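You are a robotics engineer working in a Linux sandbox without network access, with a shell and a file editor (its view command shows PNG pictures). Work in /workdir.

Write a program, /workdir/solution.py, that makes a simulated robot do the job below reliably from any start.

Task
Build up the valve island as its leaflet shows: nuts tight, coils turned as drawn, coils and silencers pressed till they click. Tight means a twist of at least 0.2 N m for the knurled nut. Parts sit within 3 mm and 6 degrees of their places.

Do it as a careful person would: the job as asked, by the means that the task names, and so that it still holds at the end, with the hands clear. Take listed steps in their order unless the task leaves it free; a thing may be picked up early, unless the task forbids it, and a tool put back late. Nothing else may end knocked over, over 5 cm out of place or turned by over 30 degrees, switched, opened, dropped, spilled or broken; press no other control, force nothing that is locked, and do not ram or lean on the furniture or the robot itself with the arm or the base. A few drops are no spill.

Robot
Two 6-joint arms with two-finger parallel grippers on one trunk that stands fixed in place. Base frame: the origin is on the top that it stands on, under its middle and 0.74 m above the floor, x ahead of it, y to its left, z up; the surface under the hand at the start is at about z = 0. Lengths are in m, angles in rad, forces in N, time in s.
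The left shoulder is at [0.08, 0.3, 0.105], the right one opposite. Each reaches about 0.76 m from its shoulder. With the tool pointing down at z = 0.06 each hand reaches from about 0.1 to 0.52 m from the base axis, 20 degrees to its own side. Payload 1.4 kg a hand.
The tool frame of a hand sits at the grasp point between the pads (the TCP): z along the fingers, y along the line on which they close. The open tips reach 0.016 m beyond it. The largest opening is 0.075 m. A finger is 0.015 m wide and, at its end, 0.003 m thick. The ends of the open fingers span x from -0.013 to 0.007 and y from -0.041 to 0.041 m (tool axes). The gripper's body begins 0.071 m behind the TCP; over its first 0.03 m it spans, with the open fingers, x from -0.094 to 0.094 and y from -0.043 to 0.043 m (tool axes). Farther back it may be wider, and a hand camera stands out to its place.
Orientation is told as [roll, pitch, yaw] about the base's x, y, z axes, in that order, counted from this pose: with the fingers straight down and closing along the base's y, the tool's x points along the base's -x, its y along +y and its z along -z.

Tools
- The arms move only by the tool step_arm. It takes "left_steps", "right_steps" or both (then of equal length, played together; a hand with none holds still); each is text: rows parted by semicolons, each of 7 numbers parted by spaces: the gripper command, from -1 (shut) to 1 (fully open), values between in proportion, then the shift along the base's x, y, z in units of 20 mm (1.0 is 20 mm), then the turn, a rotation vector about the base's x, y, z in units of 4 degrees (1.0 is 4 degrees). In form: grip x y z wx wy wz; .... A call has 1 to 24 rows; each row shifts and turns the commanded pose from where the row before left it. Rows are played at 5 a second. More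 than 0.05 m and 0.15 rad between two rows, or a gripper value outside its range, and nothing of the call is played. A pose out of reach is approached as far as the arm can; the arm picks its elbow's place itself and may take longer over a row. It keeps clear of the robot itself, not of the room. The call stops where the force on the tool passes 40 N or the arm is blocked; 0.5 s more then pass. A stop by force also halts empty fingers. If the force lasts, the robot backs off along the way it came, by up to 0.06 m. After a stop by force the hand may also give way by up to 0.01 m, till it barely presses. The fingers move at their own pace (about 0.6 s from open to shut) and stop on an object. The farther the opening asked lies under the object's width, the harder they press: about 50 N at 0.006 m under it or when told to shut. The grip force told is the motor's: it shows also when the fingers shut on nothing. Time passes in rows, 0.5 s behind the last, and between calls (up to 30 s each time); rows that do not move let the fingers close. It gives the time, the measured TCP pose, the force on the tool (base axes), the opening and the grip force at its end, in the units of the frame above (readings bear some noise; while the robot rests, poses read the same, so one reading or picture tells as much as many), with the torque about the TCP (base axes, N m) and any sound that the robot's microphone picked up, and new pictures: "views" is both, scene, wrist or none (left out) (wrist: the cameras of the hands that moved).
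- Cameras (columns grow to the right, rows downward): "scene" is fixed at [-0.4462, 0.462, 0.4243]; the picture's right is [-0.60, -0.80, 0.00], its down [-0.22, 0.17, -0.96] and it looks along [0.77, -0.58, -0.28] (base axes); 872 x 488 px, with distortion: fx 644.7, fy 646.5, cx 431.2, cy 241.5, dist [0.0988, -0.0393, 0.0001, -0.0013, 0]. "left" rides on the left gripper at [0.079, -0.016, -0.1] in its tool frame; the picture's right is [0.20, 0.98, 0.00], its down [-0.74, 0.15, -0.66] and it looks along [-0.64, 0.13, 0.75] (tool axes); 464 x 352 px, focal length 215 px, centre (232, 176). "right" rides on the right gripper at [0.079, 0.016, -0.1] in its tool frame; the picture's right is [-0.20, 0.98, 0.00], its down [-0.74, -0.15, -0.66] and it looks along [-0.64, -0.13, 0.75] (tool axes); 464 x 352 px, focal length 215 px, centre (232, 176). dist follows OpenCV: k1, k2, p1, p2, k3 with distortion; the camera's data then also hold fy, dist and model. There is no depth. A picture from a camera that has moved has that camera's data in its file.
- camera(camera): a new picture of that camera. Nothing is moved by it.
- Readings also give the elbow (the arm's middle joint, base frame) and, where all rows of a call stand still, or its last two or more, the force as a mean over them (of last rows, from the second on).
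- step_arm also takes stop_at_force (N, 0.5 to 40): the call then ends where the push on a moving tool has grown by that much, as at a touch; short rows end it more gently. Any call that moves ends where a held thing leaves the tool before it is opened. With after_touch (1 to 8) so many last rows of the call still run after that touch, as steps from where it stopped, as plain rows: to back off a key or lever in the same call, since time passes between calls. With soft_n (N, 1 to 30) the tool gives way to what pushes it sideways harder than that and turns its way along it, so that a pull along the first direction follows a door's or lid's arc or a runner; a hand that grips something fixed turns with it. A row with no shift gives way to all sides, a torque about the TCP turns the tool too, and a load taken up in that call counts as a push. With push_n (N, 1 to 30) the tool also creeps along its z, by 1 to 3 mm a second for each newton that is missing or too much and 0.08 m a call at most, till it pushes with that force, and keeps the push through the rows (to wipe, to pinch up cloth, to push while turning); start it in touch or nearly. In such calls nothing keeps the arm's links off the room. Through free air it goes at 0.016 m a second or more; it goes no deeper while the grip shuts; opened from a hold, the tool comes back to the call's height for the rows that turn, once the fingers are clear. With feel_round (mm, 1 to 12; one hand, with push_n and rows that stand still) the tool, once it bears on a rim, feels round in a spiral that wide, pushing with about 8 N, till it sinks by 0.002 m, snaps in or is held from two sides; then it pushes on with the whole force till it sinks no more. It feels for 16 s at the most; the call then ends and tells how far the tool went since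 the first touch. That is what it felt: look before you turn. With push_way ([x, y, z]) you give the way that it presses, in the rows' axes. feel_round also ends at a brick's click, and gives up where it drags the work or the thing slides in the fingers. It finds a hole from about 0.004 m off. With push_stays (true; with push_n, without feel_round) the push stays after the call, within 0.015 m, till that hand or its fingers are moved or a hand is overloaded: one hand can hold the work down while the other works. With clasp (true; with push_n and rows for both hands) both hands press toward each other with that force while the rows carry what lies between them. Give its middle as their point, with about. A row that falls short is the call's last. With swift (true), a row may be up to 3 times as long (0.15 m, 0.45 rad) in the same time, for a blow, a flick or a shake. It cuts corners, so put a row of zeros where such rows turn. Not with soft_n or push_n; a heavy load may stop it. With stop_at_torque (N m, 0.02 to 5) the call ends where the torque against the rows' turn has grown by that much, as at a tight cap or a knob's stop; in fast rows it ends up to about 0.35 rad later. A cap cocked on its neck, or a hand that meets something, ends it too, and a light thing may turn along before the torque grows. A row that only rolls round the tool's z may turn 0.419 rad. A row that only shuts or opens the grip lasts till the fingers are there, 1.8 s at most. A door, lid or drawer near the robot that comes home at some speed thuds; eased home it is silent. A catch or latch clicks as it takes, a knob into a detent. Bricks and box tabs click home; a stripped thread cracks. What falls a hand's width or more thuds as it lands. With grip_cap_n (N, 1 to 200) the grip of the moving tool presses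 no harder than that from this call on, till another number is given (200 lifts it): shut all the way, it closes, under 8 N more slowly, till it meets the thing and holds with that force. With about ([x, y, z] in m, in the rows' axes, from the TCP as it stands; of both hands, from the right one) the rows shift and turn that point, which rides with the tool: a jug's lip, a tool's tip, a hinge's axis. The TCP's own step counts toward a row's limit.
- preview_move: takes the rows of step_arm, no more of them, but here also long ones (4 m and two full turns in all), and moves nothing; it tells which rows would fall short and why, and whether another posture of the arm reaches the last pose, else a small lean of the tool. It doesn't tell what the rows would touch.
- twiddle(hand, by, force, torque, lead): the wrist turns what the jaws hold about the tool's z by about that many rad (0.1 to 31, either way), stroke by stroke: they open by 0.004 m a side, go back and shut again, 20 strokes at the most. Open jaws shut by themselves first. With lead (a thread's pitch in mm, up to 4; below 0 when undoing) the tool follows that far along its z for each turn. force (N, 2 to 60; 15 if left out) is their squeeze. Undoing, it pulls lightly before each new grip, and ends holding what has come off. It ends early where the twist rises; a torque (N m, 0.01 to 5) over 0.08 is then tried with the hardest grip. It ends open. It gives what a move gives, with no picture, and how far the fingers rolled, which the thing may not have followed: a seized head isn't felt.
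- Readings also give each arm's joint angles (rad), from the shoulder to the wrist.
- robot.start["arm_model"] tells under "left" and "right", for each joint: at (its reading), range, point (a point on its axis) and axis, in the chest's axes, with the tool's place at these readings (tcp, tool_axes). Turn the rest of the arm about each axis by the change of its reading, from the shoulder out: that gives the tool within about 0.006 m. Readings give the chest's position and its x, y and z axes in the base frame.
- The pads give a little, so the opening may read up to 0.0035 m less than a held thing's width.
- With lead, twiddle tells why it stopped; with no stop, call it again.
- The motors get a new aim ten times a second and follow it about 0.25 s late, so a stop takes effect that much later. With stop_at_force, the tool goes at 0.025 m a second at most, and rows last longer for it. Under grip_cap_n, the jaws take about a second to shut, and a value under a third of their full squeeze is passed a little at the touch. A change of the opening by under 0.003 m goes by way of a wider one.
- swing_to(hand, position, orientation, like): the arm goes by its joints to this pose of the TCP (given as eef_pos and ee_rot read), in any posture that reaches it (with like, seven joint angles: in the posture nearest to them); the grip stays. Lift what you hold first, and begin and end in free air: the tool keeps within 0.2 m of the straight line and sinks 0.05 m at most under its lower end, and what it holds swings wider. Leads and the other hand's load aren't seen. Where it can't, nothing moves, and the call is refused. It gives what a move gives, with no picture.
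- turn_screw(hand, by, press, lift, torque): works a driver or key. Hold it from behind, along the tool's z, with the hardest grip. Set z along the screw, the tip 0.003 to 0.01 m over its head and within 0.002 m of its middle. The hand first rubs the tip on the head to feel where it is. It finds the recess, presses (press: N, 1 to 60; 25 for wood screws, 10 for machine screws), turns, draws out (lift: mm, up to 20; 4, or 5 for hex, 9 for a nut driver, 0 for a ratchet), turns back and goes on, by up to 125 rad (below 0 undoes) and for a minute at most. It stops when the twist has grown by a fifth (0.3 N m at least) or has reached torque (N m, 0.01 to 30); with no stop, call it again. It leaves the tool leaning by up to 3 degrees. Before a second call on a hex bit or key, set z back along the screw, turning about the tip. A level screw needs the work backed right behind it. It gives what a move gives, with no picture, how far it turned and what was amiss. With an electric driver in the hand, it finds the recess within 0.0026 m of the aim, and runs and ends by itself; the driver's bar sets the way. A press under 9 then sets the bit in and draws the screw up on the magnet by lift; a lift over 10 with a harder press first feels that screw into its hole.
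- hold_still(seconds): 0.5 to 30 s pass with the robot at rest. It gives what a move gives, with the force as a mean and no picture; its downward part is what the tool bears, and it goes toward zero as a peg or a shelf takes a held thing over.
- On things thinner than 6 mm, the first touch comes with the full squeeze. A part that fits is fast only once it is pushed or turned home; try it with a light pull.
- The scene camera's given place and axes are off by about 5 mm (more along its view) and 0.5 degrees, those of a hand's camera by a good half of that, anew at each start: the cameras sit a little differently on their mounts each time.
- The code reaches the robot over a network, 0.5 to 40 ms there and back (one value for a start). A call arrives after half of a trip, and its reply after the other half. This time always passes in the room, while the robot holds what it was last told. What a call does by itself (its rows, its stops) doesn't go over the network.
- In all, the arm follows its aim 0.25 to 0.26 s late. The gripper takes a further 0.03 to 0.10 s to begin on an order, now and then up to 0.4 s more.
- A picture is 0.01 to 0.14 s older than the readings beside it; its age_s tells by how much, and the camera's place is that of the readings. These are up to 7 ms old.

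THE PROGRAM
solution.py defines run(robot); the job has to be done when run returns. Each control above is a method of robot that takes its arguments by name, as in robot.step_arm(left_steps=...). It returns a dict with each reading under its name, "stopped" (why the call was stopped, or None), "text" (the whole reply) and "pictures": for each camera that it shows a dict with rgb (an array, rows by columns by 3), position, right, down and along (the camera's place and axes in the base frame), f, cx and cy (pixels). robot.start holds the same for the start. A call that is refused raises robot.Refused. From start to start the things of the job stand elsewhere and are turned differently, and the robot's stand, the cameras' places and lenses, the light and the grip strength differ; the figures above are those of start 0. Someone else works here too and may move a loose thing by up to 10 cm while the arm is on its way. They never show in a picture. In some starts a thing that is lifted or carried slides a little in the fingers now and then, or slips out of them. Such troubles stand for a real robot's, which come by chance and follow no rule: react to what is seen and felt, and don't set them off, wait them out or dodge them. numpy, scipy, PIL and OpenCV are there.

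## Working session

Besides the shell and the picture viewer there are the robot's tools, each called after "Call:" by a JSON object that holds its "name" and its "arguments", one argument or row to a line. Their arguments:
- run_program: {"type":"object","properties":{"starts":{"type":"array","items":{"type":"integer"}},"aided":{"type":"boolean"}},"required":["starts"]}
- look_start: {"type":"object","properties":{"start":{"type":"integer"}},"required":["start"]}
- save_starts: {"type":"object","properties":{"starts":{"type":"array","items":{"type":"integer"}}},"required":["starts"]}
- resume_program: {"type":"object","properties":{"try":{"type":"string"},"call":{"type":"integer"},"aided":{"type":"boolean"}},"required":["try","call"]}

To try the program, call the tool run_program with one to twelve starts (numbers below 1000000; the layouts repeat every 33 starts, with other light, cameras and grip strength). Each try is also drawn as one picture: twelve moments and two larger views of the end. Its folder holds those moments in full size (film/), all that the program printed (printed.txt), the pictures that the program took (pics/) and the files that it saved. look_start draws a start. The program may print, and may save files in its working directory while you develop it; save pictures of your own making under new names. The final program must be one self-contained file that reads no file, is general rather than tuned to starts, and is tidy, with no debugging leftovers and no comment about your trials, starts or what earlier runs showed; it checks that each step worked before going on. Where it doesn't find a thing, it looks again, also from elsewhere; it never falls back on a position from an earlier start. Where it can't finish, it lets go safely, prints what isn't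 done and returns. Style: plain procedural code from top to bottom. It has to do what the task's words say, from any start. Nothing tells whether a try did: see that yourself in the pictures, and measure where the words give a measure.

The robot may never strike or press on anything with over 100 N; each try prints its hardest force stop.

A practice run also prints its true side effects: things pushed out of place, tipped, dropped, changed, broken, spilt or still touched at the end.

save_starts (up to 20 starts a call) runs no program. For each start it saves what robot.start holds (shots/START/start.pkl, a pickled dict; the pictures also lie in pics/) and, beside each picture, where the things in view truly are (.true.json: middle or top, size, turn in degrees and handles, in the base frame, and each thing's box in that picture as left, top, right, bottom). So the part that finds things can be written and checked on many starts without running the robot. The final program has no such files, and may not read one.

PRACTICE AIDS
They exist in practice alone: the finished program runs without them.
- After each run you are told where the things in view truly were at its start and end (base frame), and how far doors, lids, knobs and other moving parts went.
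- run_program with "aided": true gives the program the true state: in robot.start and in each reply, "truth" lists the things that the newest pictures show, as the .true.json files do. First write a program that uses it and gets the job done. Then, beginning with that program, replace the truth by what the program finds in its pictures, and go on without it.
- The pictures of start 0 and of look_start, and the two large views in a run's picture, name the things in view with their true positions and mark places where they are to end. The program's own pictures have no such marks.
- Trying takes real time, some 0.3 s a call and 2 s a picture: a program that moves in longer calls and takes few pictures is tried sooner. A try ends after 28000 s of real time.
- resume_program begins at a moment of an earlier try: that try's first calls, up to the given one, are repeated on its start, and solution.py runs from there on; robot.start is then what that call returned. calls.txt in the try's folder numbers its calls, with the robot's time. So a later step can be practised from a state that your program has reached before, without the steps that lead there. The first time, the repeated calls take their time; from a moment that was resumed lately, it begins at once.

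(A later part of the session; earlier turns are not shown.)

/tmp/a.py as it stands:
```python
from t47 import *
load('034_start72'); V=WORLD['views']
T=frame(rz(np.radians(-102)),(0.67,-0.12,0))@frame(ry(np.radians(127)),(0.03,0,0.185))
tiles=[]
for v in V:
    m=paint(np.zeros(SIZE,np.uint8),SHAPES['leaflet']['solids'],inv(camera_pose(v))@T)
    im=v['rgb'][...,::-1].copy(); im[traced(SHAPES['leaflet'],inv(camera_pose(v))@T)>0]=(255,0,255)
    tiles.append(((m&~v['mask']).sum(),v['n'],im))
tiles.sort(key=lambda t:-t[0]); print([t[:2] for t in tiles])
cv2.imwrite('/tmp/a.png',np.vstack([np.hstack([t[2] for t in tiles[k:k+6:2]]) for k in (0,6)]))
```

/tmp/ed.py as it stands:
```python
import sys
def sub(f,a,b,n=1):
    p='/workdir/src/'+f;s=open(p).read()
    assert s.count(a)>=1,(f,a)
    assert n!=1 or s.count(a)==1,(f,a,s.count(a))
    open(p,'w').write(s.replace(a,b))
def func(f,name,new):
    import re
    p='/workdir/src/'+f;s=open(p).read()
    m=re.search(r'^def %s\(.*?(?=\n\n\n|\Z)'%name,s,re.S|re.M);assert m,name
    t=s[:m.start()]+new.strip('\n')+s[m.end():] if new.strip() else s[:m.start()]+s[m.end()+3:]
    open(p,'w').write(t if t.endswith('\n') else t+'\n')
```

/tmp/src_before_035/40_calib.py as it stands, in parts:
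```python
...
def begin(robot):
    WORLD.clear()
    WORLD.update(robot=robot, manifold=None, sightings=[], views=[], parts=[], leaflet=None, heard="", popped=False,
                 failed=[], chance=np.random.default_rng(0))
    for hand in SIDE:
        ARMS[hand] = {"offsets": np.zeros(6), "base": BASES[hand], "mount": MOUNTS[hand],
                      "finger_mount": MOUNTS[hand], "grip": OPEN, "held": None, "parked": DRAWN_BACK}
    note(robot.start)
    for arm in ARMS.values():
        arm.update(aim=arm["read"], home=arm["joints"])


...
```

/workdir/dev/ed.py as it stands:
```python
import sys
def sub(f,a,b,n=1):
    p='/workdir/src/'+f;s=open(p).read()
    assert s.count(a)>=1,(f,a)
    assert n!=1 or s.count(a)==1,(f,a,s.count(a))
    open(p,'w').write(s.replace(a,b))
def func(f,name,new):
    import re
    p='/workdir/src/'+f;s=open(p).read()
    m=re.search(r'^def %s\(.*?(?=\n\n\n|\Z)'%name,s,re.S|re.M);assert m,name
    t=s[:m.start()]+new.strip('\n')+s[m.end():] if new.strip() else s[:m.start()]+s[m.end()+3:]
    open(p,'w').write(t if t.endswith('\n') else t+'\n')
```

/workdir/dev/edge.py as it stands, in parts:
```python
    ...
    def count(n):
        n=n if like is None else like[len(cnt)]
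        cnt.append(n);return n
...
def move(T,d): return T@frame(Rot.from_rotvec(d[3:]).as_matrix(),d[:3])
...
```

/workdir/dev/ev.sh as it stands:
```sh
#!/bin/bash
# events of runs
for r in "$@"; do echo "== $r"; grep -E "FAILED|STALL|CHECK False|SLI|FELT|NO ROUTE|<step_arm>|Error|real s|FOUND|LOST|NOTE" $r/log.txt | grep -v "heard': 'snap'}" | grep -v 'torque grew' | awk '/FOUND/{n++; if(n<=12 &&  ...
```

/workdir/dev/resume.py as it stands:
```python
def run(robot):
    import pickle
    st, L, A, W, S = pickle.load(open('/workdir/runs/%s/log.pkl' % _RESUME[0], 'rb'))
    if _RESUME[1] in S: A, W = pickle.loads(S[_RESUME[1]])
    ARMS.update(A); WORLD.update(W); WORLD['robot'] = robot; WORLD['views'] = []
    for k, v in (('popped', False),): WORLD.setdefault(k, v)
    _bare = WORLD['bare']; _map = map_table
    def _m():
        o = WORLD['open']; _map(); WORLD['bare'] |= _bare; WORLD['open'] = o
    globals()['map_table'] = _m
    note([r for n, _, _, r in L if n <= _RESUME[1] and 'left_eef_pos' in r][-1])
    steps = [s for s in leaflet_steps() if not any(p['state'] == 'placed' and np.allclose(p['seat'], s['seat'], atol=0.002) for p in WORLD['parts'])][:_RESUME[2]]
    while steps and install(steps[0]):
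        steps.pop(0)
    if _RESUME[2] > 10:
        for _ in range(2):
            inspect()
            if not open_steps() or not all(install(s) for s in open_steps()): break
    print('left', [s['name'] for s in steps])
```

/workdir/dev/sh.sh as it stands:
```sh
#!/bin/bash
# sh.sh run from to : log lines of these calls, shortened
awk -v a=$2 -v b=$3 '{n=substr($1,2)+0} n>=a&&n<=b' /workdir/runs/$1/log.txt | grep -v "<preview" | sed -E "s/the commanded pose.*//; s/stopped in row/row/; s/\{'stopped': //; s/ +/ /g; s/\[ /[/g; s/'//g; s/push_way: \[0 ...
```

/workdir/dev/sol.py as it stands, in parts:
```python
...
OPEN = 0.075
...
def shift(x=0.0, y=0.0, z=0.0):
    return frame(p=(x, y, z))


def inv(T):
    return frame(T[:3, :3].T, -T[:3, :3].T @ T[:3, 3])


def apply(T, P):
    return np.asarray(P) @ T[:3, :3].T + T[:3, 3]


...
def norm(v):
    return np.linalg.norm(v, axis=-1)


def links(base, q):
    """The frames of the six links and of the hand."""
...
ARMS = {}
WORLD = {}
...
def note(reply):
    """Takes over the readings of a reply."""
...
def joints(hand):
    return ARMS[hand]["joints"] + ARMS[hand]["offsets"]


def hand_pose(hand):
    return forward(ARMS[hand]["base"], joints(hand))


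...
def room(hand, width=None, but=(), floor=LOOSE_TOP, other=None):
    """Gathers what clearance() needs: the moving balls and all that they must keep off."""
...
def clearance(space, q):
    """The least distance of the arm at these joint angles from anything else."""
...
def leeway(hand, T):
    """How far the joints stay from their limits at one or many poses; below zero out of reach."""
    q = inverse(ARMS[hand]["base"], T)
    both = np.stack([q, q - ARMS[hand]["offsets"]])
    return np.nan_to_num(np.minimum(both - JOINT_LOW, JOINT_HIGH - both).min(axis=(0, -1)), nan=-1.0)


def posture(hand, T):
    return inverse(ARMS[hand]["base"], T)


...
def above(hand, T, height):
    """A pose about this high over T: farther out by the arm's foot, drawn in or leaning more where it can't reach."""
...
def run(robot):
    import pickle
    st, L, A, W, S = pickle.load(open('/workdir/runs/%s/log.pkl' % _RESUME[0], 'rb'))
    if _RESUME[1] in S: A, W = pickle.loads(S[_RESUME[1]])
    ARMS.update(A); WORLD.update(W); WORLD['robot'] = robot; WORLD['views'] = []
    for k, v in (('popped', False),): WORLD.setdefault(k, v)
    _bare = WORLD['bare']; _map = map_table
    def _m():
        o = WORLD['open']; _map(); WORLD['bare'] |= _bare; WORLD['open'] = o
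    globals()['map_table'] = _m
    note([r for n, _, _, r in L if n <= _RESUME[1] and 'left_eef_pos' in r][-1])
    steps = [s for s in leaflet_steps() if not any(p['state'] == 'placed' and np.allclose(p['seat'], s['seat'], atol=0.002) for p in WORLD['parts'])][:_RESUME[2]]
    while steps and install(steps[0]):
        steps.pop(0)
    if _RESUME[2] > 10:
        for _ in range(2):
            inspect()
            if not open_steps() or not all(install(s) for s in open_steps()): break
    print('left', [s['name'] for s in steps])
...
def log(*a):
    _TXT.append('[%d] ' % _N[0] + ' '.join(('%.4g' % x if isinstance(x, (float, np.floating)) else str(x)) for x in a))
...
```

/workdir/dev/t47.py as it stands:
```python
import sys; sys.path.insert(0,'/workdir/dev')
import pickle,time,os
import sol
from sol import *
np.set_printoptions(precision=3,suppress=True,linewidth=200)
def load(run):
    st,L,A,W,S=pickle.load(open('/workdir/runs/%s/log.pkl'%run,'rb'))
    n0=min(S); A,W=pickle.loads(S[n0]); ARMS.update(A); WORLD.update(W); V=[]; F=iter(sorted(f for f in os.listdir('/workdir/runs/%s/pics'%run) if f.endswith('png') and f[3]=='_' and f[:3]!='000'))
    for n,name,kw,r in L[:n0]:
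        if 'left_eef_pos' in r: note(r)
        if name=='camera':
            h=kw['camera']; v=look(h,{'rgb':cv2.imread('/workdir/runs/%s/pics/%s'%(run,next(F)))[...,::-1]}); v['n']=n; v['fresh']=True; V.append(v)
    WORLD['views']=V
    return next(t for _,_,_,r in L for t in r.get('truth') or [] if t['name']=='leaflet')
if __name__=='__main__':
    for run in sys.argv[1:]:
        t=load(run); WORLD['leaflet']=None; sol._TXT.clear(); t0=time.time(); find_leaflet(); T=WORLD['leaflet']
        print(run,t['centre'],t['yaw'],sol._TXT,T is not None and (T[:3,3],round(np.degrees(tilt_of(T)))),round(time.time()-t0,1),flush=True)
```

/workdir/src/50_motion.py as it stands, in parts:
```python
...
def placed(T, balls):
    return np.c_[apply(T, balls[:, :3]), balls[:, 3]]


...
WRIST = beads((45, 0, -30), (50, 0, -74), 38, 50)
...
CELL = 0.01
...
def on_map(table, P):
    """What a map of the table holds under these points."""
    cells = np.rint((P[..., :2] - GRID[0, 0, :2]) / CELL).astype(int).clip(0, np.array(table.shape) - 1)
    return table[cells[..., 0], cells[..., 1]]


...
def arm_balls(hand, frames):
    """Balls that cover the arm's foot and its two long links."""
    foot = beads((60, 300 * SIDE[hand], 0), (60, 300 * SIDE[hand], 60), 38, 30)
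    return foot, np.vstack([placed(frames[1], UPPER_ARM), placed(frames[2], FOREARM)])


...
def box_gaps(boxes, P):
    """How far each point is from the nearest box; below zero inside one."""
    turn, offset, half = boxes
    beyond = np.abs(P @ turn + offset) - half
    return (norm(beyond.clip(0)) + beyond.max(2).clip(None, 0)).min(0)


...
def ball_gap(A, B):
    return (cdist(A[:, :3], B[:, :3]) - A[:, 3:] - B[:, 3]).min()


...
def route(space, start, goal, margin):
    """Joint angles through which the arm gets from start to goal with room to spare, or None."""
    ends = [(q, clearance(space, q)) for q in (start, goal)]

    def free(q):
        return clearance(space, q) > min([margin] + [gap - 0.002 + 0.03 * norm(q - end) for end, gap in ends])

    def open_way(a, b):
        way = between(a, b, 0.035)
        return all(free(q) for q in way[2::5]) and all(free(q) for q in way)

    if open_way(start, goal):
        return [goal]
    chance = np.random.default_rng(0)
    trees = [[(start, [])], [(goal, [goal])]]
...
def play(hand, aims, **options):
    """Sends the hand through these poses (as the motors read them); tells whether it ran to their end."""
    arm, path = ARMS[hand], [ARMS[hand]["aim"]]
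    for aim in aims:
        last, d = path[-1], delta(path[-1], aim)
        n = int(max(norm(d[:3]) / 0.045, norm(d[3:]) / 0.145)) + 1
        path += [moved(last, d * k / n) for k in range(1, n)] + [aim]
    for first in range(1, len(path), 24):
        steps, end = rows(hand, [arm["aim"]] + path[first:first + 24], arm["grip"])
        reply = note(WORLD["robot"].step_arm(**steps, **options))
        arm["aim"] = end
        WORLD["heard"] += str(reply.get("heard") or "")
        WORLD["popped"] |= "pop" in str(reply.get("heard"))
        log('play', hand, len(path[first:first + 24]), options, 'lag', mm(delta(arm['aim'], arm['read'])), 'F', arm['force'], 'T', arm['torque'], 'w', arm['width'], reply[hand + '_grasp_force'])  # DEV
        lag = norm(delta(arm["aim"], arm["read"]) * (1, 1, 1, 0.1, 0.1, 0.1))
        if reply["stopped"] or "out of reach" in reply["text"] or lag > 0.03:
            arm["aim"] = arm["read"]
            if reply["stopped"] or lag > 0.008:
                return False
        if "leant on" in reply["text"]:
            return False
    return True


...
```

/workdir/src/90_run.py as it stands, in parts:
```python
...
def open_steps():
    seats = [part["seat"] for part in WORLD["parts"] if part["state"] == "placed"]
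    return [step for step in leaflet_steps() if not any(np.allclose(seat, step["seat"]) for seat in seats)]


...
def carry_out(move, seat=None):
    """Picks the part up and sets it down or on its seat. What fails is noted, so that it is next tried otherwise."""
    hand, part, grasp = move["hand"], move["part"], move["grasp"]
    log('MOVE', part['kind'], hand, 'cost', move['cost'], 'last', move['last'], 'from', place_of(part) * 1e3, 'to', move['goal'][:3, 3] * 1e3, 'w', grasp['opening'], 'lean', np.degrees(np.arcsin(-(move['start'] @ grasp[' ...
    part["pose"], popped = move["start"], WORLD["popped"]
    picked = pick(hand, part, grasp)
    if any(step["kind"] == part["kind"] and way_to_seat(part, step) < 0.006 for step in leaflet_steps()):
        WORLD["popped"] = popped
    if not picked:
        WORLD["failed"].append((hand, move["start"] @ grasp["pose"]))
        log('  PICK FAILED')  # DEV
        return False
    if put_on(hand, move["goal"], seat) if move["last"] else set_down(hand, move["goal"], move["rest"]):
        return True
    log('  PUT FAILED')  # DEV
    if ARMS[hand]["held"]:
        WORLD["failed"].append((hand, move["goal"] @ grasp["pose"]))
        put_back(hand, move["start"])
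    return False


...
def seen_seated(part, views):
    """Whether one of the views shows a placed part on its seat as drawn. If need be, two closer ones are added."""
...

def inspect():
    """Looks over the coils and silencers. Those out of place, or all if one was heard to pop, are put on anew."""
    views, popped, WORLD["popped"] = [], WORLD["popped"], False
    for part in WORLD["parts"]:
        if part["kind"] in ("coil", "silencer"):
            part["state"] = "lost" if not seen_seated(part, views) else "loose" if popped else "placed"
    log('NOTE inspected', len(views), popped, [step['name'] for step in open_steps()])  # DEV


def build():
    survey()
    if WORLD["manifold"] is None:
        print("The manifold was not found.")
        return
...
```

```bash
cd /workdir; N=60 dev/ev.sh runs/035_start72; grep -n "lifted\|MOVE" runs/035_start72/log.txt | cut -c1-150 | head -40
```

```text
== runs/035_start72
[25]    <step_arm> {'heard': 'pop'}
[28] NOTE inspected 2 False ['coil of the red valve']
[62]    <step_arm> {'heard': 'pop'}
[85] NOTE inspected 2 True ['coil of the blue valve', 'coil of the yellow valve', 'coil of the red valve', 'left silencer', 'right silencer']
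[95]    <step_arm> {'heard': 'pop'}
[107]    <step_arm> {'stopped': "stopped in row 7 (left hand): the force on the tool changed by as much as was asked; the commanded pose now lies on the row's line, as fa
[108]   STALL [ 0.3  0.7 25.6  0.  -0.4  0.1] [ 2.4   0.58 -4.02]
[131]    <step_arm> {'heard': 'pop'}
[158]    <step_arm> {'heard': 'pop'}
[187]    <step_arm> {'heard': 'pop'}
[190]   SLID from 0.5536
[201]    <step_arm> {'stopped': "stopped in row 6 (left hand): the force on the tool changed by as much as was asked; the commanded pose now lies on the row's line, as fa
[202]   STALL [-0.5 -1.7  9.5 -1.4  0.1 -0.3] [-0.72 -0.17  1.36]
[230]    <step_arm> {'heard': 'pop'}
[238]    <step_arm> {'stopped': "stopped in row 6 (left hand): the force on the tool changed by as much as was asked; the commanded pose now lies on the row's line, as fa
[239]   STALL [-0.7 -0.7 10.8  0.3 -0.6  0.3] [ 0.15  0.03 -0.25]
[251]    <step_arm> {'stopped': "stopped in row 7 (left hand): the force on the tool changed by as much as was asked; the commanded pose now lies on the row's line, as fa
[252]   STALL [-0.6 -0.3 10.3 -0.3  1.6 -0.2] [-0.12 -0.03  0.2 ]
[260]    <step_arm> {'stopped': "stopped in row 8 (left hand): the force on the tool changed by as much as was asked; the commanded pose now lies on the row's line, as fa
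[261]   FELT [-1.3 -0.   0.2  1.1  2.9 -0.6] snap
[267] real s 539.3 cpu 308.3
1:[0] MOVE silencer left cost 11.56 last True from [ 283.53 -145.18    8.89] to [340.19  59.35  21.01] w 0.028 lean -39.87
94:[54] MOVE coil left cost 4.595 last True from [387.45  24.18  73.01] to [384.28  31.5   60.01] w 0.0458 lean -14.65
157:[85] MOVE coil left cost 4.919 last True from [484.31  23.88  72.91] to [484.28  31.83  60.01] w 0.0458 lean -22.5
222:[123] MOVE coil left cost 3.658 last True from [434.31  23.72  72.91] to [434.28  31.67  60.01] w 0.0458 lean -15
267:[150] MOVE coil left cost 3.213 last True from [384.31  23.55  72.91] to [384.28  31.5   60.01] w 0.0458 lean -7.5
312:[177] MOVE silencer left cost 6.65 last True from [528.19  59.98  42.96] to [528.19  59.98  21.01] w 0.034 lean -22.5
390:[221] MOVE silencer left cost 4.605 last True from [340.19  59.35  42.96] to [340.19  59.35  21.01] w 0.034 lean 7.5
```

```bash
cd /workdir; W=200 dev/sh.sh 035_start72 19 26;  W=200 dev/sh.sh 035_start72 54 64; cat > dev/t48.py <<'E'
import pickle,numpy as np
import sol
from sol import *
np.set_printoptions(precision=3,suppress=True,linewidth=200)
st,L,A,W,S=pickle.load(open('/workdir/runs/035_start72/log.pkl','rb'))
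A,W=pickle.loads(S[0]); ARMS.update(A); WORLD.update(W)
for p in WORLD['parts']:
    if p['kind']=='silencer' and p['state']!='placed':
        p.update(state='placed',pose=WORLD['manifold']@shift(0,-.094,-.011))
R={n:r for n,_,_,r in L}
note(R[23]); h='left';ARMS[h]['grip']=0.028;ARMS[h]['held']=None
here=hand_pose(h)
for z in (0,.015,.03,.045,.06):
    T=above(h,here,z); print(z,T[:3,3],leeway(h,T),clearance(room(h,floor=0),posture(h,T)),clearance(room(h,OPEN,floor=0),posture(h,T)))
E
cd dev; OMP_NUM_THREADS=1 timeout 100 python3 t48.py
```

```text
[19] play left 7 {stop_at_force: 12} lag [-2.4 0.8 1. -0.1 0.3 -0.5] F [-2.4 0.3 3.2] T [-0.01 0.1 0.01] w 0.0146 52.8
[19] lowered 2.032 
[20] <step_arm> {heard: snap}
[20] play left 6 {push_n: 18, } lag [1.8 -1.5 -1.9 0.3 4.6 -0.8] F [-16.9 1.9 22.7] T [-0.61 1.93 0.25] w 0.0146 51.9
[20] pushed -2.999 snap [-16.9 1.9 22.7]
[21] play left 1 {} lag [1.1 5.4 -1.2 0.9 -0.8 0.9] F [-11.5 -4.6 24.5] T [-0.39 2.72 0.96] w 0.0282 0.1
[22] play left 3 {} lag [15.3 -1.4 -10.3 -0.3 -3.8 0.5] F [-0.5 -0.1 -1.4] T [0.06 -0.04 0.01] w 0.0285 0
[23] play left 2 {} lag [8.3 1.5 -4.3 -0.1 -2.2 0.2] F [1.5 -1.2 -0.5] T [-0.04 -0.01 0.02] w 0.0285 0.2
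[24] island [4.7 -1. 2.9 0.2 -0.3 -0.1] 0.88 836
[24] OFF SEAT silencer [0. -0.1 2.5 1.2 -0. 0. ] 0.9242 61
[24] CHECK True
[25] <step_arm> {heard: pop}
[25] play left 13 {} lag [-0.2 -2.3 -2.2 0.2 -0.4 0.5] F [-1. 1. -1.1] T [-0.01 -0.01 0.02] w 0.075 0.1
[26] island [0. 1.7 2.6 -0. -0.1 0.4] 0.8887 679
[26] OFF SEAT coil [0.1 0.2 -0.2 -0.5 0.2 -1.3] 0.408 51
[54] island [-0. 0. 0.1 -0. 0. -0. ] 0.8727 1008
[54] island [0. -0.1 -0.1 0.1 -0. 0.1] 0.8059 909
[54] island [-0. 0. 0.1 -0.1 0. -0. ] 0.7571 876
[54] island [0. 0. -0. -0. -0. -0.] 0.8283 719
[54] island [0.8 -0.1 -0.1 -0.3 0. -0.1] 0.7432 651
[54] island [-0.1 -0.1 0.4 -0.3 -0. -0. ] 0.7061 221
[54] island [0. 0. -0. -0. -0. 0.] 0.8301 904
[54] island [0. 0.1 0.3 -0.1 -0. -0. ] 0.834 437
[54] island [0. -0. -0.1 0. -0. 0. ] 0.7621 980
[54] island [2.3 -0.4 1.5 -0.3 -0.2 0.5] 0.8424 711
[54] island [1.2 -1.7 2. -0.7 0.1 0.1] 0.7266 489
[54] island [1.9 0.7 0.8 -0.2 0.1 0.3] 0.8387 749
[54] hunt coil 0.9174 (array([387.45, 24.18, 73.01]), np.float64(0.37664570780007184)) 12
[54] FOUND by hunt coil [387.45 24.18 73.01] tilt 0.3766 0.9174
[54] MOVE coil left cost 4.595 last True from [387.45 24.18 73.01] to [384.28 31.5 60.01] w 0.0458 lean -14.65
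[55] play left 16 {} lag [0.2 -0.3 0.9 0.2 -0.4 0.6] F [-0.8 0.2 -1.6] T [-0.01 -0.03 0.05] w 0.0459 0.1
[56] again coil [1.6 -0.2 0.5 0.2 -0.9 -0. ] score 0.9172 seen 1
[57] play left 3 {stop_at_force: 18} lag [0.1 0.6 -1. -0. 0.3 0.3] F [2.3 -1.6 1.4] T [0.03 0.02 0.01] w 0.0459 0.1
[58] again coil [-0. 0.5 0.3 0.1 0.1 0.1] score 0.9481 seen 1
[59] play left 4 {stop_at_force: 18} lag [-1.4 0.6 -0.2 -0. 0.1 0.2] F [1.3 -2.2 1.1] T [0.07 0.05 -0.01] w 0.0459 0.1
[60] again coil [-0.2 0.3 -0.4 -0. 0.3 0. ] score 0.8896 seen 1
[61] <step_arm> {heard: snap}
[61] play left 1 {grip_cap_n: 200} lag [-1.3 0. -0.5 -0.2 0.2 0.2] F [-1.8 0.8 -0.4] T [-0.05 -0.19 0. ] w 0.0273 51.9
[62] <step_arm> {heard: pop}
[62] play left 4 {} lag [-1.2 0.7 -1.1 -0. 0.1 0. ] F [-2.2 2. -1.9] T [-0.03 -0.07 0. ] w 0.0273 52
[63] play left 2 {} lag [-0.4 -0.2 -0.2 -0. 0.1 -0.1] F [-3.1 3.3 -3.7] T [-0.02 -0.06 -0.02] w 0.0273 52.5
[64] play left 3 {} lag [-0.1 0.6 0.6 0.2 -0.1 0.3] F [-3.1 1.7 -2.4] T [0. -0.01 0.05] w 0.0273 52.4
0 [0.331 0.044 0.087] 0.5096782519357337 0.00540765337935081 0.010735766118749032
0.015 [0.331 0.044 0.102] 0.5096782519357337 0.02032122895771506 0.016282250201639113
0.03 [0.331 0.044 0.117] 0.5096782519357337 0.02937248510107569 0.02461547873318899
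0.045 [0.331 0.044 0.132] 0.5096782519357337 0.03946464207356738 0.03626527280202962
0.06 [0.331 0.044 0.147] 0.5096782519357337 0.051936628765617256 0.04970747837635907
```

```bash
cd /workdir/dev; cat > e1.py <<'E'
from ed import *
func('50_motion.py','clearance','''def clearances(space, q):
    """How far the arm at these joint angles is from things, the robot, itself, the floor and the unseen table."""
    frames = links(ARMS[space["hand"]]["base"], q)
    tool = np.vstack([placed(frames[6], space["tool"]), placed(frames[3], WRIST)])
    foot, arm = arm_balls(space["hand"], frames)
    balls = np.vstack([tool, arm[5:]])
    wrist_ahead = apply(inv(frames[0]), frames[4][:3, 3])[0] - 0.06
    return np.array([(box_gaps(space["boxes"], balls[:, :3]) - balls[:, 3]).min(), ball_gap(balls, space["fixed"]),
                     min(ball_gap(tool, np.vstack([foot, arm[:-4]])), wrist_ahead),
                     (tool[:, 2] - tool[:, 3]).min() - space["floor"],
                     (on_map(WORLD["open"], balls) - balls[:, 3]).min()])


def clearance(space, q):
    return clearances(space, q).min()
''')
sub('50_motion.py','''    ends = [(q, clearance(space, q)) for q in (start, goal)]

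    def free(q):
        return clearance(space, q) > min([margin] + [gap - 0.002 + 0.03 * norm(q - end) for end, gap in ends])
''','''    ends = [(q, clearances(space, q) - (0.002, 0.002, 0.002, 0.002, CELL)) for q in (start, goal)]

    def free(q):
        near_an_end = np.minimum(*(gaps + 0.03 * norm(q - end) for end, gaps in ends))
        return np.all(clearances(space, q) > near_an_end.clip(None, margin))
''')
E
python3 e1.py; python3 build.py; cat > t49.py <<'E'
# replays the travels of runs: is there still a route?
import pickle,sys,time
import sol
from sol import *
for run in sys.argv[1:]:
    st,L,A,W,S=pickle.load(open('/workdir/runs/%s/log.pkl'%run,'rb')); R={n:r for n,_,_,r in L if 'left_eef_pos' in r}
    txt=open('/workdir/runs/%s/log.txt'%run).read().split('\n'); out=[]
    for k,l in enumerate(txt):
        if ' MOVE ' not in l: continue
        n=int(l[1:l.index(']')]); h=l.split()[3]; A,W=pickle.loads(S[n]); ARMS.update(A); WORLD.update(W)
        e=next((x for x in txt[k+1:] if 'again' in x or 'MOVE' in x),'MOVE')
        if 'MOVE' in e: continue
        m=int(e[1:e.index(']')]); q0=joints(h); w0=ARMS[h]['width']; note(R[max(i for i in R if i<=m)]); q1=joints(h); ARMS[h]['grip']=w0
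        sp=room(h); t0=time.time(); r=route(sp,q0,q1,0.02); r2=r or route(sp,q0,q1,0.0067)
        out.append('%s%s'%(len(r) if r else 'X',('' if r else '/%s'%(len(r2) if r2 else 'NONE'))))
        if not r: print((clearances(sp,q0)*1e3).round(),(clearances(sp,q1)*1e3).round())
    print(run,' '.join(out),flush=True)
E
(OMP_NUM_THREADS=1 timeout 550 python3 t49.py 035_start72 $(cd ../runs; ls -d 033_*) > /tmp/o1 2>&1 &  OMP_NUM_THREADS=1 timeout 550 python3 t49.py $(cd ../runs; ls -d 034_*) > /tmp/o2 2>&1; wait; cat /tmp/o1 /tmp/o2 | cut -c1-200)
```

```text
035_start72 2 1 2 1 1 3 4
033_start70 1 1 1 1 1 3 1 1 1 1 1 1
033_start73 1 1 2 2 1 1 1 1 1 2 2 2 1
033_start74 1 1 3 1 1 1 3 1 1 1 2 1 2 1
033_start75 1 1 1 2 1 1 1 2 1 1 1 1
033_start81 1 1 1 2 1 2 1 1 2 2 3 1
033_start82 1 3 1 3 1 2 1 1 1 1 1 3 1 1
033_start83 1 1 2 1 2 1 1 2 1 1 3
033_start84 1 1 2 1 2 1 1 1 1 1 1
033_start85 1 1 2 1 3 2 2 2 3 1 3 1 1
034_start66 1 1 1 1 3 1 1 3 1 1 3 2 1
034_start67 1 1 3 2 1 3 1 1 1 1 1 1 1 1 1
034_start68 1 1 1 1 2 1 1 1 1 1 1 4
034_start69 1 1 1 2 1 1 4 1 3 1 1 2 4
034_start71 1 1 1 2 2 1 1 1 1 3 1 4
034_start72 1 3 2 2 1 1 2 1 1 1 1 1 3 2 1 4 1 1 1 1 6 8 2
034_start76 1 3 1 3 1 2 1 1 1 1 3 1 4
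034_start77 1 1 1 1 1 1 1 1 2 3 1 2
034_start78 1 3 1 1 2 2 1 1 1 1 2 1
034_start79 1 3 1 1 1 1 1 1 2 1 1 3 1 3
034_start80 1 4 2 1 1 1 1 1 1 2 1 1 1 3
```

```bash
cd /workdir/dev; cat > e1.py <<'E'
from ed import *
sub('40_calib.py','popped=False','pops=0')
sub('50_motion.py','''WORLD["popped"] |= "pop" in str(reply.get("heard"))''','''WORLD["pops"] += str(reply.get("heard")).count("pop")''')
sub('90_run.py','''part["pose"], popped = move["start"], WORLD["popped"]''','''part["pose"], pops = move["start"], WORLD["pops"]''')
sub('90_run.py','''WORLD["popped"] = popped''','''WORLD["pops"] = pops''')
func('90_run.py','inspect','''def inspect():
    """Looks over the coils and silencers. Those out of place, or all if more were heard to pop, are put on anew."""
    views, parts = [], [part for part in WORLD["parts"] if part["kind"] in ("coil", "silencer")]
    for part in parts:
        if not seen_seated(part, views):
            part["state"] = "lost"
            WORLD["pops"] -= 1
    for part in parts:
        if WORLD["pops"] > 0 and part["state"] == "placed":
            part["state"] = "loose"
    log('NOTE inspected', len(views), WORLD['pops'], [step['name'] for step in open_steps()])  # DEV
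    WORLD["pops"] = 0
''')
E
python3 e1.py; sed -i "s/('popped', False)/('pops', 0)/" resume.py; grep -n "popped" ../src/*.py inject.py; python3 build.py
```

```text
(no output)
```

Call:
{"name": "run_program", "arguments": {
  "starts": [105,138,109,100,112,103],
  "aided": true
}}

```text
start 105: the program ran to its end; ended at 1658 s after 1005 calls; force stops 1, the hardest at 40 N; side effects: none; picture: runs/036_start105/film.png
truly, at the start (base frame, m): blue valve middle [0.557, 0.264, 0.026], turned 59.0 degrees; yellow valve middle [0.694, 0.212, 0.026], turned 63.0 degrees; red valve middle [0.385, 0.187, 0.026], turned -92.0 degrees; knurled nut middle [0.272, -0.036, 0.008], turned 67.0 degrees; solenoid coil middle [0.115, -0.009, 0.013], turned -41.0 degrees; knurled nut middle [0.473, 0.197, 0.008], turned -52.0 degrees; solenoid coil middle [0.26, 0.111, 0.013], turned -21.0 degrees; knurled nut middle [0.302, 0.176, 0.008], turned 160.0 degrees; solenoid coil middle [0.241, 0.041, 0.013], turned 142.0 degrees; silencer middle [0.574, -0.034, 0.022], turned -147.0 degrees; silencer middle [0.514, -0.066, 0.022], turned 125.0 degrees; leaflet middle [0.645, -0.267, 0.076], turned 168.0 degrees; silencer stand middle [0.655, -0.015, 0.009], turned 180.0 degrees
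truly, at the end (base frame, m): blue valve middle [0.48, 0.06, 0.058], turned -180.0 degrees; yellow valve middle [0.43, 0.06, 0.058], turned 180.0 degrees; red valve middle [0.38, 0.06, 0.058], turned 180.0 degrees; knurled nut middle [0.43, 0.074, 0.068], turned -37.0 degrees; solenoid coil middle [0.43, 0.024, 0.073], turned 179.0 degrees; knurled nut middle [0.38, 0.074, 0.068], turned -83.0 degrees; solenoid coil middle [0.379, 0.024, 0.073], turned 179.0 degrees; knurled nut middle [0.48, 0.074, 0.068], turned 117.0 degrees; solenoid coil middle [0.48, 0.024, 0.073], turned 179.0 degrees; silencer middle [0.524, 0.06, 0.043], turned 127.0 degrees; silencer middle [0.336, 0.06, 0.043], turned 146.0 degrees; leaflet middle [0.657, -0.292, 0.076], turned 173.0 degrees
The valve island is built.

start 138: the program ran to its end; ended at 1429 s after 777 calls; force stops 0; side effects: none; picture: runs/036_start138/film.png
truly, at the start (base frame, m): blue valve middle [0.557, 0.264, 0.026], turned 59.0 degrees; yellow valve middle [0.694, 0.212, 0.026], turned 63.0 degrees; red valve middle [0.385, 0.187, 0.026], turned -92.0 degrees; knurled nut middle [0.272, -0.036, 0.008], turned 67.0 degrees; solenoid coil middle [0.115, -0.009, 0.013], turned -41.0 degrees; knurled nut middle [0.473, 0.197, 0.008], turned -52.0 degrees; solenoid coil middle [0.26, 0.111, 0.013], turned -21.0 degrees; knurled nut middle [0.302, 0.176, 0.008], turned 160.0 degrees; solenoid coil middle [0.241, 0.041, 0.013], turned 142.0 degrees; silencer middle [0.574, -0.034, 0.022], turned -147.0 degrees; silencer middle [0.514, -0.066, 0.022], turned 125.0 degrees; leaflet middle [0.645, -0.267, 0.076], turned 168.0 degrees; silencer stand middle [0.655, -0.015, 0.009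], turned 180.0 degrees
truly, at the end (base frame, m): blue valve middle [0.48, 0.06, 0.058], turned -180.0 degrees; yellow valve middle [0.43, 0.06, 0.058], turned 180.0 degrees; red valve middle [0.38, 0.06, 0.058], turned -180.0 degrees; knurled nut middle [0.43, 0.074, 0.068], turned 44.0 degrees; solenoid coil middle [0.43, 0.024, 0.073], turned 179.0 degrees; knurled nut middle [0.38, 0.074, 0.068], turned -83.0 degrees; solenoid coil middle [0.38, 0.024, 0.073], turned 180.0 degrees; knurled nut middle [0.48, 0.074, 0.068], turned 115.0 degrees; solenoid coil middle [0.48, 0.024, 0.073], turned -180.0 degrees; silencer middle [0.524, 0.06, 0.043], turned 132.0 degrees; silencer middle [0.336, 0.06, 0.043], turned -3.0 degrees; leaflet middle [0.645, -0.267, 0.076], turned 168.0 degrees
The valve island is built.

start 109: the program ran to its end; ended at 1276 s after 642 calls; force stops 0; side effects: none; picture: runs/036_start109/film.png
truly, at the start (base frame, m): blue valve middle [0.238, 0.099, 0.026], turned 111.0 degrees; yellow valve middle [0.319, 0.24, 0.026], turned 159.0 degrees; red valve middle [0.419, -0.032, 0.026], turned 151.0 degrees; knurled nut middle [0.174, -0.161, 0.008], turned 78.0 degrees; solenoid coil middle [0.406, -0.242, 0.013], turned 79.0 degrees; knurled nut middle [0.41, -0.333, 0.008], turned -59.0 degrees; solenoid coil middle [0.103, -0.467, 0.013], turned 165.0 degrees; knurled nut middle [0.158, -0.238, 0.008], turned 111.0 degrees; solenoid coil middle [0.201, -0.435, 0.013], turned 145.0 degrees; silencer middle [0.411, -0.126, 0.022], turned 172.0 degrees; silencer middle [0.191, 0.027, 0.022], turned 98.0 degrees; silencer stand middle [0.365, 0.105, 0.009], turned -90.0 degrees; notebook middle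 [0.64, 0.35, 0.007], turned -82.0 degrees; leaflet middle [0.616, -0.134, 0.133], turned -99.0 degrees
truly, at the end (base frame, m): blue valve middle [0.29, -0.07, 0.058], turned -91.0 degrees; yellow valve middle [0.29, -0.12, 0.058], turned -90.0 degrees; red valve middle [0.29, -0.17, 0.058], turned -90.0 degrees; knurled nut middle [0.276, -0.07, 0.068], turned 138.0 degrees; solenoid coil middle [0.326, -0.17, 0.073], turned -90.0 degrees; knurled nut middle [0.276, -0.12, 0.068], turned 162.0 degrees; solenoid coil middle [0.326, -0.071, 0.073], turned -90.0 degrees; knurled nut middle [0.276, -0.17, 0.068], turned 69.0 degrees; solenoid coil middle [0.326, -0.12, 0.073], turned -90.0 degrees; silencer middle [0.29, -0.214, 0.043], turned -149.0 degrees; silencer middle [0.29, -0.026, 0.043], turned -92.0 degrees; silencer stand middle [0.365, 0.105, 0.009], turned -90.0 degrees; leaflet middle [0.616, -0.134, 0.133], turned -99.0 degrees; notebook middle [0.64, 0.35, 0.007], turned -82.0 degrees
The valve island is built.

start 100: the program ran to its end; ended at 1259 s after 686 calls; force stops 0; side effects: none; picture: runs/036_start100/film.png
truly, at the start (base frame, m): blue valve middle [0.24, 0.388, 0.026], turned 172.0 degrees; red valve middle [0.419, 0.245, 0.026], turned 163.0 degrees; knurled nut middle [0.387, 0.097, 0.008], turned 16.0 degrees; solenoid coil middle [0.169, -0.004, 0.013], turned -46.0 degrees; knurled nut middle [0.187, 0.233, 0.008], turned -105.0 degrees; solenoid coil middle [0.365, -0.003, 0.013], turned 61.0 degrees; knurled nut middle [0.091, 0.0, 0.008], turned -102.0 degrees; solenoid coil middle [0.175, -0.223, 0.013], turned 133.0 degrees; silencer middle [0.427, 0.423, 0.022], turned 113.0 degrees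; silencer stand middle [0.365, 0.405, 0.009], turned -90.0 degrees; leaflet middle [0.578, 0.142, 0.133], turned -89.0 degrees; notebook middle [0.64, 0.65, 0.007], turned -82.0 degrees
truly, at the end (base frame, m): blue valve middle [0.29, 0.23, 0.058], turned -90.0 degrees; yellow valve middle [0.29, 0.18, 0.058], turned -90.0 degrees; red valve middle [0.29, 0.13, 0.058], turned -90.0 degrees; knurled nut middle [0.276, 0.18, 0.068], turned -46.0 degrees; solenoid coil middle [0.326, 0.23, 0.073], turned -90.0 degrees; knurled nut middle [0.276, 0.23, 0.068], turned -7.0 degrees; solenoid coil middle [0.326, 0.18, 0.073], turned -90.0 degrees; knurled nut middle [0.276, 0.13, 0.068], turned -125.0 degrees; solenoid coil middle [0.326, 0.13, 0.073], turned -90.0 degrees; silencer middle [0.29, 0.274, 0.043], turned 38.0 degrees; silencer middle [0.29, 0.086, 0.043], turned -147.0 degrees; silencer stand middle [0.365, 0.405, 0.009], turned -90.0 degrees; leaflet middle [0.578, 0.142, 0.133], turned -89.0 degrees
The valve island is built.

start 112: the program ran to its end; ended at 1433 s after 779 calls; force stops 0; side effects: none; picture: runs/036_start112/film.png
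truly, at the start (base frame, m): blue valve middle [0.501, 0.189, 0.026], turned 66.0 degrees; yellow valve middle [0.237, 0.223, 0.026], turned -83.0 degrees; red valve middle [0.232, 0.092, 0.026], turned 136.0 degrees; knurled nut middle [0.196, -0.182, 0.008], turned 101.0 degrees; solenoid coil middle [0.396, -0.142, 0.013], turned -73.0 degrees; knurled nut middle [0.173, -0.485, 0.008], turned 60.0 degrees; solenoid coil middle [0.3, -0.56, 0.013], turned 2.0 degrees; solenoid coil middle [0.332, -0.415, 0.013], turned 177.0 degrees; silencer middle [0.446, -0.031, 0.022], turned 48.0 degrees; leaflet middle [0.594, -0.187, 0.133], turned -91.0 degrees; silencer stand middle [0.365, 0.105, 0.009], turned -90.0 degrees; notebook middle [0.64, 0.35, 0.007], turned -82.0 degrees
truly, at the end (base frame, m): blue valve middle [0.29, -0.07, 0.058], turned -90.0 degrees; yellow valve middle [0.29, -0.12, 0.058], turned -90.0 degrees; red valve middle [0.29, -0.17, 0.058], turned -90.0 degrees; knurled nut middle [0.276, -0.17, 0.068], turned -112.0 degrees; solenoid coil middle [0.326, -0.17, 0.073], turned -90.0 degrees; knurled nut middle [0.276, -0.12, 0.068], turned 159.0 degrees; solenoid coil middle [0.326, -0.12, 0.073], turned -90.0 degrees; knurled nut middle [0.276, -0.07, 0.068], turned -161.0 degrees; solenoid coil middle [0.326, -0.07, 0.073], turned -90.0 degrees; silencer middle [0.29, -0.026, 0.043], turned -61.0 degrees; silencer middle [0.29, -0.214, 0.043], turned 68.0 degrees; silencer stand middle [0.365, 0.105, 0.009], turned -90.0 degrees; leaflet middle [0.594, -0.187, 0.133], turned -91.0 degrees; notebook middle [0.64, 0.35, 0.007], turned -82.0 degrees
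The valve island is built.

start 103: the program ran to its end; ended at 1584 s after 773 calls; force stops 0; side effects: none; picture: runs/036_start103/film.png
truly, at the start (base frame, m): blue valve middle [0.126, -0.082, 0.026], turned 99.0 degrees; red valve middle [0.136, 0.164, 0.026], turned -29.0 degrees; knurled nut middle [0.353, -0.304, 0.008], turned -150.0 degrees; solenoid coil middle [0.4, -0.2, 0.013], turned -43.0 degrees; knurled nut middle [0.145, -0.314, 0.008], turned 57.0 degrees; solenoid coil middle [0.177, -0.192, 0.013], turned -14.0 degrees; knurled nut middle [0.219, -0.357, 0.008], turned -6.0 degrees; solenoid coil middle [0.355, -0.421, 0.013], turned -122.0 degrees; silencer middle [0.396, 0.02, 0.022], turned -162.0 degrees; silencer middle [0.084, 0.146, 0.009], turned -153.0 degrees; silencer stand middle [0.365, 0.155, 0.009], turned -90.0 degrees; leaflet middle [0.559, -0.056, 0.133], turned -91.0 degrees; notebook middle [0.64, 0.4, 0.007], turned -82.0 degrees
truly, at the end (base frame, m): blue valve middle [0.29, -0.02, 0.058], turned -90.0 degrees; yellow valve middle [0.29, -0.07, 0.058], turned -90.0 degrees; red valve middle [0.29, -0.12, 0.058], turned -91.0 degrees; knurled nut middle [0.276, -0.02, 0.068], turned -100.0 degrees; solenoid coil middle [0.326, -0.07, 0.073], turned -90.0 degrees; knurled nut middle [0.276, -0.12, 0.068], turned -96.0 degrees; solenoid coil middle [0.326, -0.121, 0.073], turned -90.0 degrees; knurled nut middle [0.276, -0.07, 0.068], turned 163.0 degrees; solenoid coil middle [0.326, -0.02, 0.073], turned -90.0 degrees; silencer middle [0.29, -0.164, 0.043], turned -170.0 degrees; silencer middle [0.29, 0.024, 0.043], turned -114.0 degrees; silencer stand middle [0.365, 0.155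, 0.009], turned -90.0 degrees; leaflet middle [0.559, -0.056, 0.133], turned -91.0 degrees
The valve island is built.
```

```bash
cd /workdir; N=40 dev/ev.sh runs/036_start105; N=8 dev/ev.sh runs/036_start{138,109,100,112,103}; grep -h "leaflet" runs/036_start{105,138}/log.txt; grep -c lifted runs/036_*/log.txt; sed -i "s#03\[34\]_start\*#036_start105#" /tmp/a.py; cat > dev/moved.py <<'E'
import pickle,sys
st,L,A,W,S=pickle.load(open('/workdir/runs/%s/log.pkl'%sys.argv[1],'rb'))
last=None
for n,_,_,r in L:
    for t in r.get('truth') or []:
        if sys.argv[2] in t['name']:
            k=(t['centre'],t['yaw'],t['tilt'])
            if k!=last: print(n,k,'prev seen',None if last is None else pn)
            last=k;pn=n
E
python3 dev/moved.py 036_start105 leaflet | head
```

```text
== runs/036_start105
[513]    <step_arm> {'stopped': "stopped in row 5 (left hand): the force on the tool changed by as much as was asked; the commanded pose now lies on the row's line, as fa
[514]   STALL [-1.5 -0.4 24.1 -0.2 -0.1  0.1] [ 0.98  0.24 -1.65]
[528]    <step_arm> {'stopped': "stopped in row 8 (left hand): the force on the tool changed by as much as was asked; the commanded pose now lies on the row's line, as fa
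[529]   STALL [-0.5 -0.9 22.9  0.6 -0.2  0.1] [-0.11 -0.03  0.19]
[718]   STALL [-5.   0.9 -3.6 -0.   4.4 -2.1] [-8.32 -1.66 12.1 ]
[735]   STALL [-6.   1.1 -2.   1.   6.8 -1.2] [-7.47 -1.51 10.92]
[737]    <step_arm> {'heard': 'pop'}
[752]   STALL [-6.3  1.2 -1.4  1.1  7.3 -0.7] [-7.12 -1.45 10.42]
[769]   STALL [-6.4  1.2 -1.6  1.1  7.3 -0.8] [-7.23 -1.47 10.61]
[773]   PUT FAILED
[816] NOTE inspected 1 1 ['coil of the blue valve', 'coil of the yellow valve', 'coil of the red valve', 'left silencer', 'right silencer']
[827]    <step_arm> {'heard': 'pop'}
[830]   SLID from 0.6098
[855]    <step_arm> {'heard': 'pop'}
[882]    <step_arm> {'heard': 'pop'}
[890]    <step_arm> {'stopped': "stopped in row 8 (left hand): the force on the tool changed by as much as was asked; the commanded pose now lies on the row's line, as fa
[891]   STALL [-1.   0.1 22.1  0.5 -0.3  0.2] [-0.62 -0.14  0.99]
[920]    <step_arm> {'heard': 'pop'}
[923]   SLID from 0.6333
[932]    <step_arm> {'stopped': "stopped in row 7 (left hand): the force on the tool changed by as much as was asked; the commanded pose now lies on the row's line, as fa
[933]   STALL [ 0.1  0.3  8.4 -0.6  0.  -0.1] [-1.49 -0.38  2.92]
[949]    <step_arm> {'stopped': 'stopped in row 1 (left hand): the force on the tool passed its limit at 40 N (the readings are from after the stop); the commanded pose i
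[963]    <step_arm> {'heard': 'pop'}
[973]    <step_arm> {'stopped': "stopped in row 5 (left hand): the force on the tool changed by as much as was asked; the commanded pose now lies on the row's line, as fa
[974]   STALL [-0.7 -0.3 12.3 -0.2  1.1 -0. ] [ 1.04  0.22 -1.72]
[982]    <step_arm> {'stopped': "stopped in row 6 (left hand): the force on the tool changed by as much as was asked; the commanded pose now lies on the row's line, as fa
[983]   STALL [-0.2 -0.5 10.6  0.1  0.3  0.2] [ 0.03  0.01 -0.05]
[991]    <step_arm> {'stopped': "stopped in row 7 (left hand): the force on the tool changed by as much as was asked; the commanded pose now lies on the row's line, as fa
[992]   FELT [-1.4  0.6  0.1  0.2  2.8  0.2] snap
[1004] NOTE inspected 2 0 []
[1005] real s 1203 cpu 220.5
== runs/036_start138
[156]   SLID from 0.7613
[693]    <step_arm> {'stopped': "stopped in row 6 (left hand): the force on the tool changed by as much as was asked; the commanded pose now lies on the row's line, as fa
[694]   STALL [ 0.   0.1 10.5  0.2 -2.6  0.6] [-0.04 -0.01  0.1 ]
[733]   PUT FAILED
[741] FOUND yellow silencer [ 224.78 -154.79    9.2 ] tilt 94.86 1.069 0.7529
[775] NOTE inspected 2 0 []
[777] real s 954.3 cpu 172.8
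== runs/036_start109
[136]   PICK FAILED
[140] FOUND yellow valve [407.6  203.61  23.04] tilt 0.1593 4.981 0.9836
[641] NOTE inspected 2 0 []
[642] real s 758.7 cpu 98.35
== runs/036_start100
[685] NOTE inspected 2 0 []
[686] real s 788.3 cpu 99.13
== runs/036_start112
[471]   PICK FAILED
[476] FOUND grey nut [ 197.96 -180.58    8.85] tilt 0.05285 4.33 0.8442
[619]    <step_arm> {'stopped': 'stopped in row 3 (right hand): the held thing left the tool; the commanded pose is now the measured one'}
[619]   SLIPPED [ 388.12 -143.84   68.22]
[620]   PICK FAILED
[624] FOUND grey coil [ 376.04 -113.88   11.97] tilt 0.01232 4.707 0.9237
[778] NOTE inspected 1 0 []
[779] real s 899 cpu 139.4
== runs/036_start103
[114]   NOTE width 0 0.016
[117]   PICK FAILED
[123] FOUND yellow silencer [367.59  93.12   8.76] tilt 94.87 0.902 0.7407
[604]   PICK FAILED
[690] FOUND yellow silencer [ 84.52 145.91   8.75] tilt 94.9 4.169 0.7722
[772] NOTE inspected 1 0 []
[773] real s 994.6 cpu 163.4
[98] leaflet 0.2968
[98] leaflet 0.3267
runs/036_start100/log.txt:2
runs/036_start103/log.txt:1
runs/036_start105/log.txt:3
runs/036_start109/log.txt:1
runs/036_start112/log.txt:1
runs/036_start138/log.txt:2
1 ([0.645, -0.267, 0.076], 168.0, 99) prev seen None
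93 ([0.648, -0.27, 0.076], 169.0, 99) prev seen 90
692 ([0.65, -0.277, 0.076], 170.0, 99) prev seen 691
693 ([0.654, -0.284, 0.076], 172.0, 99) prev seen 692
695 ([0.656, -0.29, 0.076], 173.0, 99) prev seen 694
778 ([0.656, -0.291, 0.076], 173.0, 99) prev seen 777
780 ([0.657, -0.292, 0.076], 173.0, 99) prev seen 779
```

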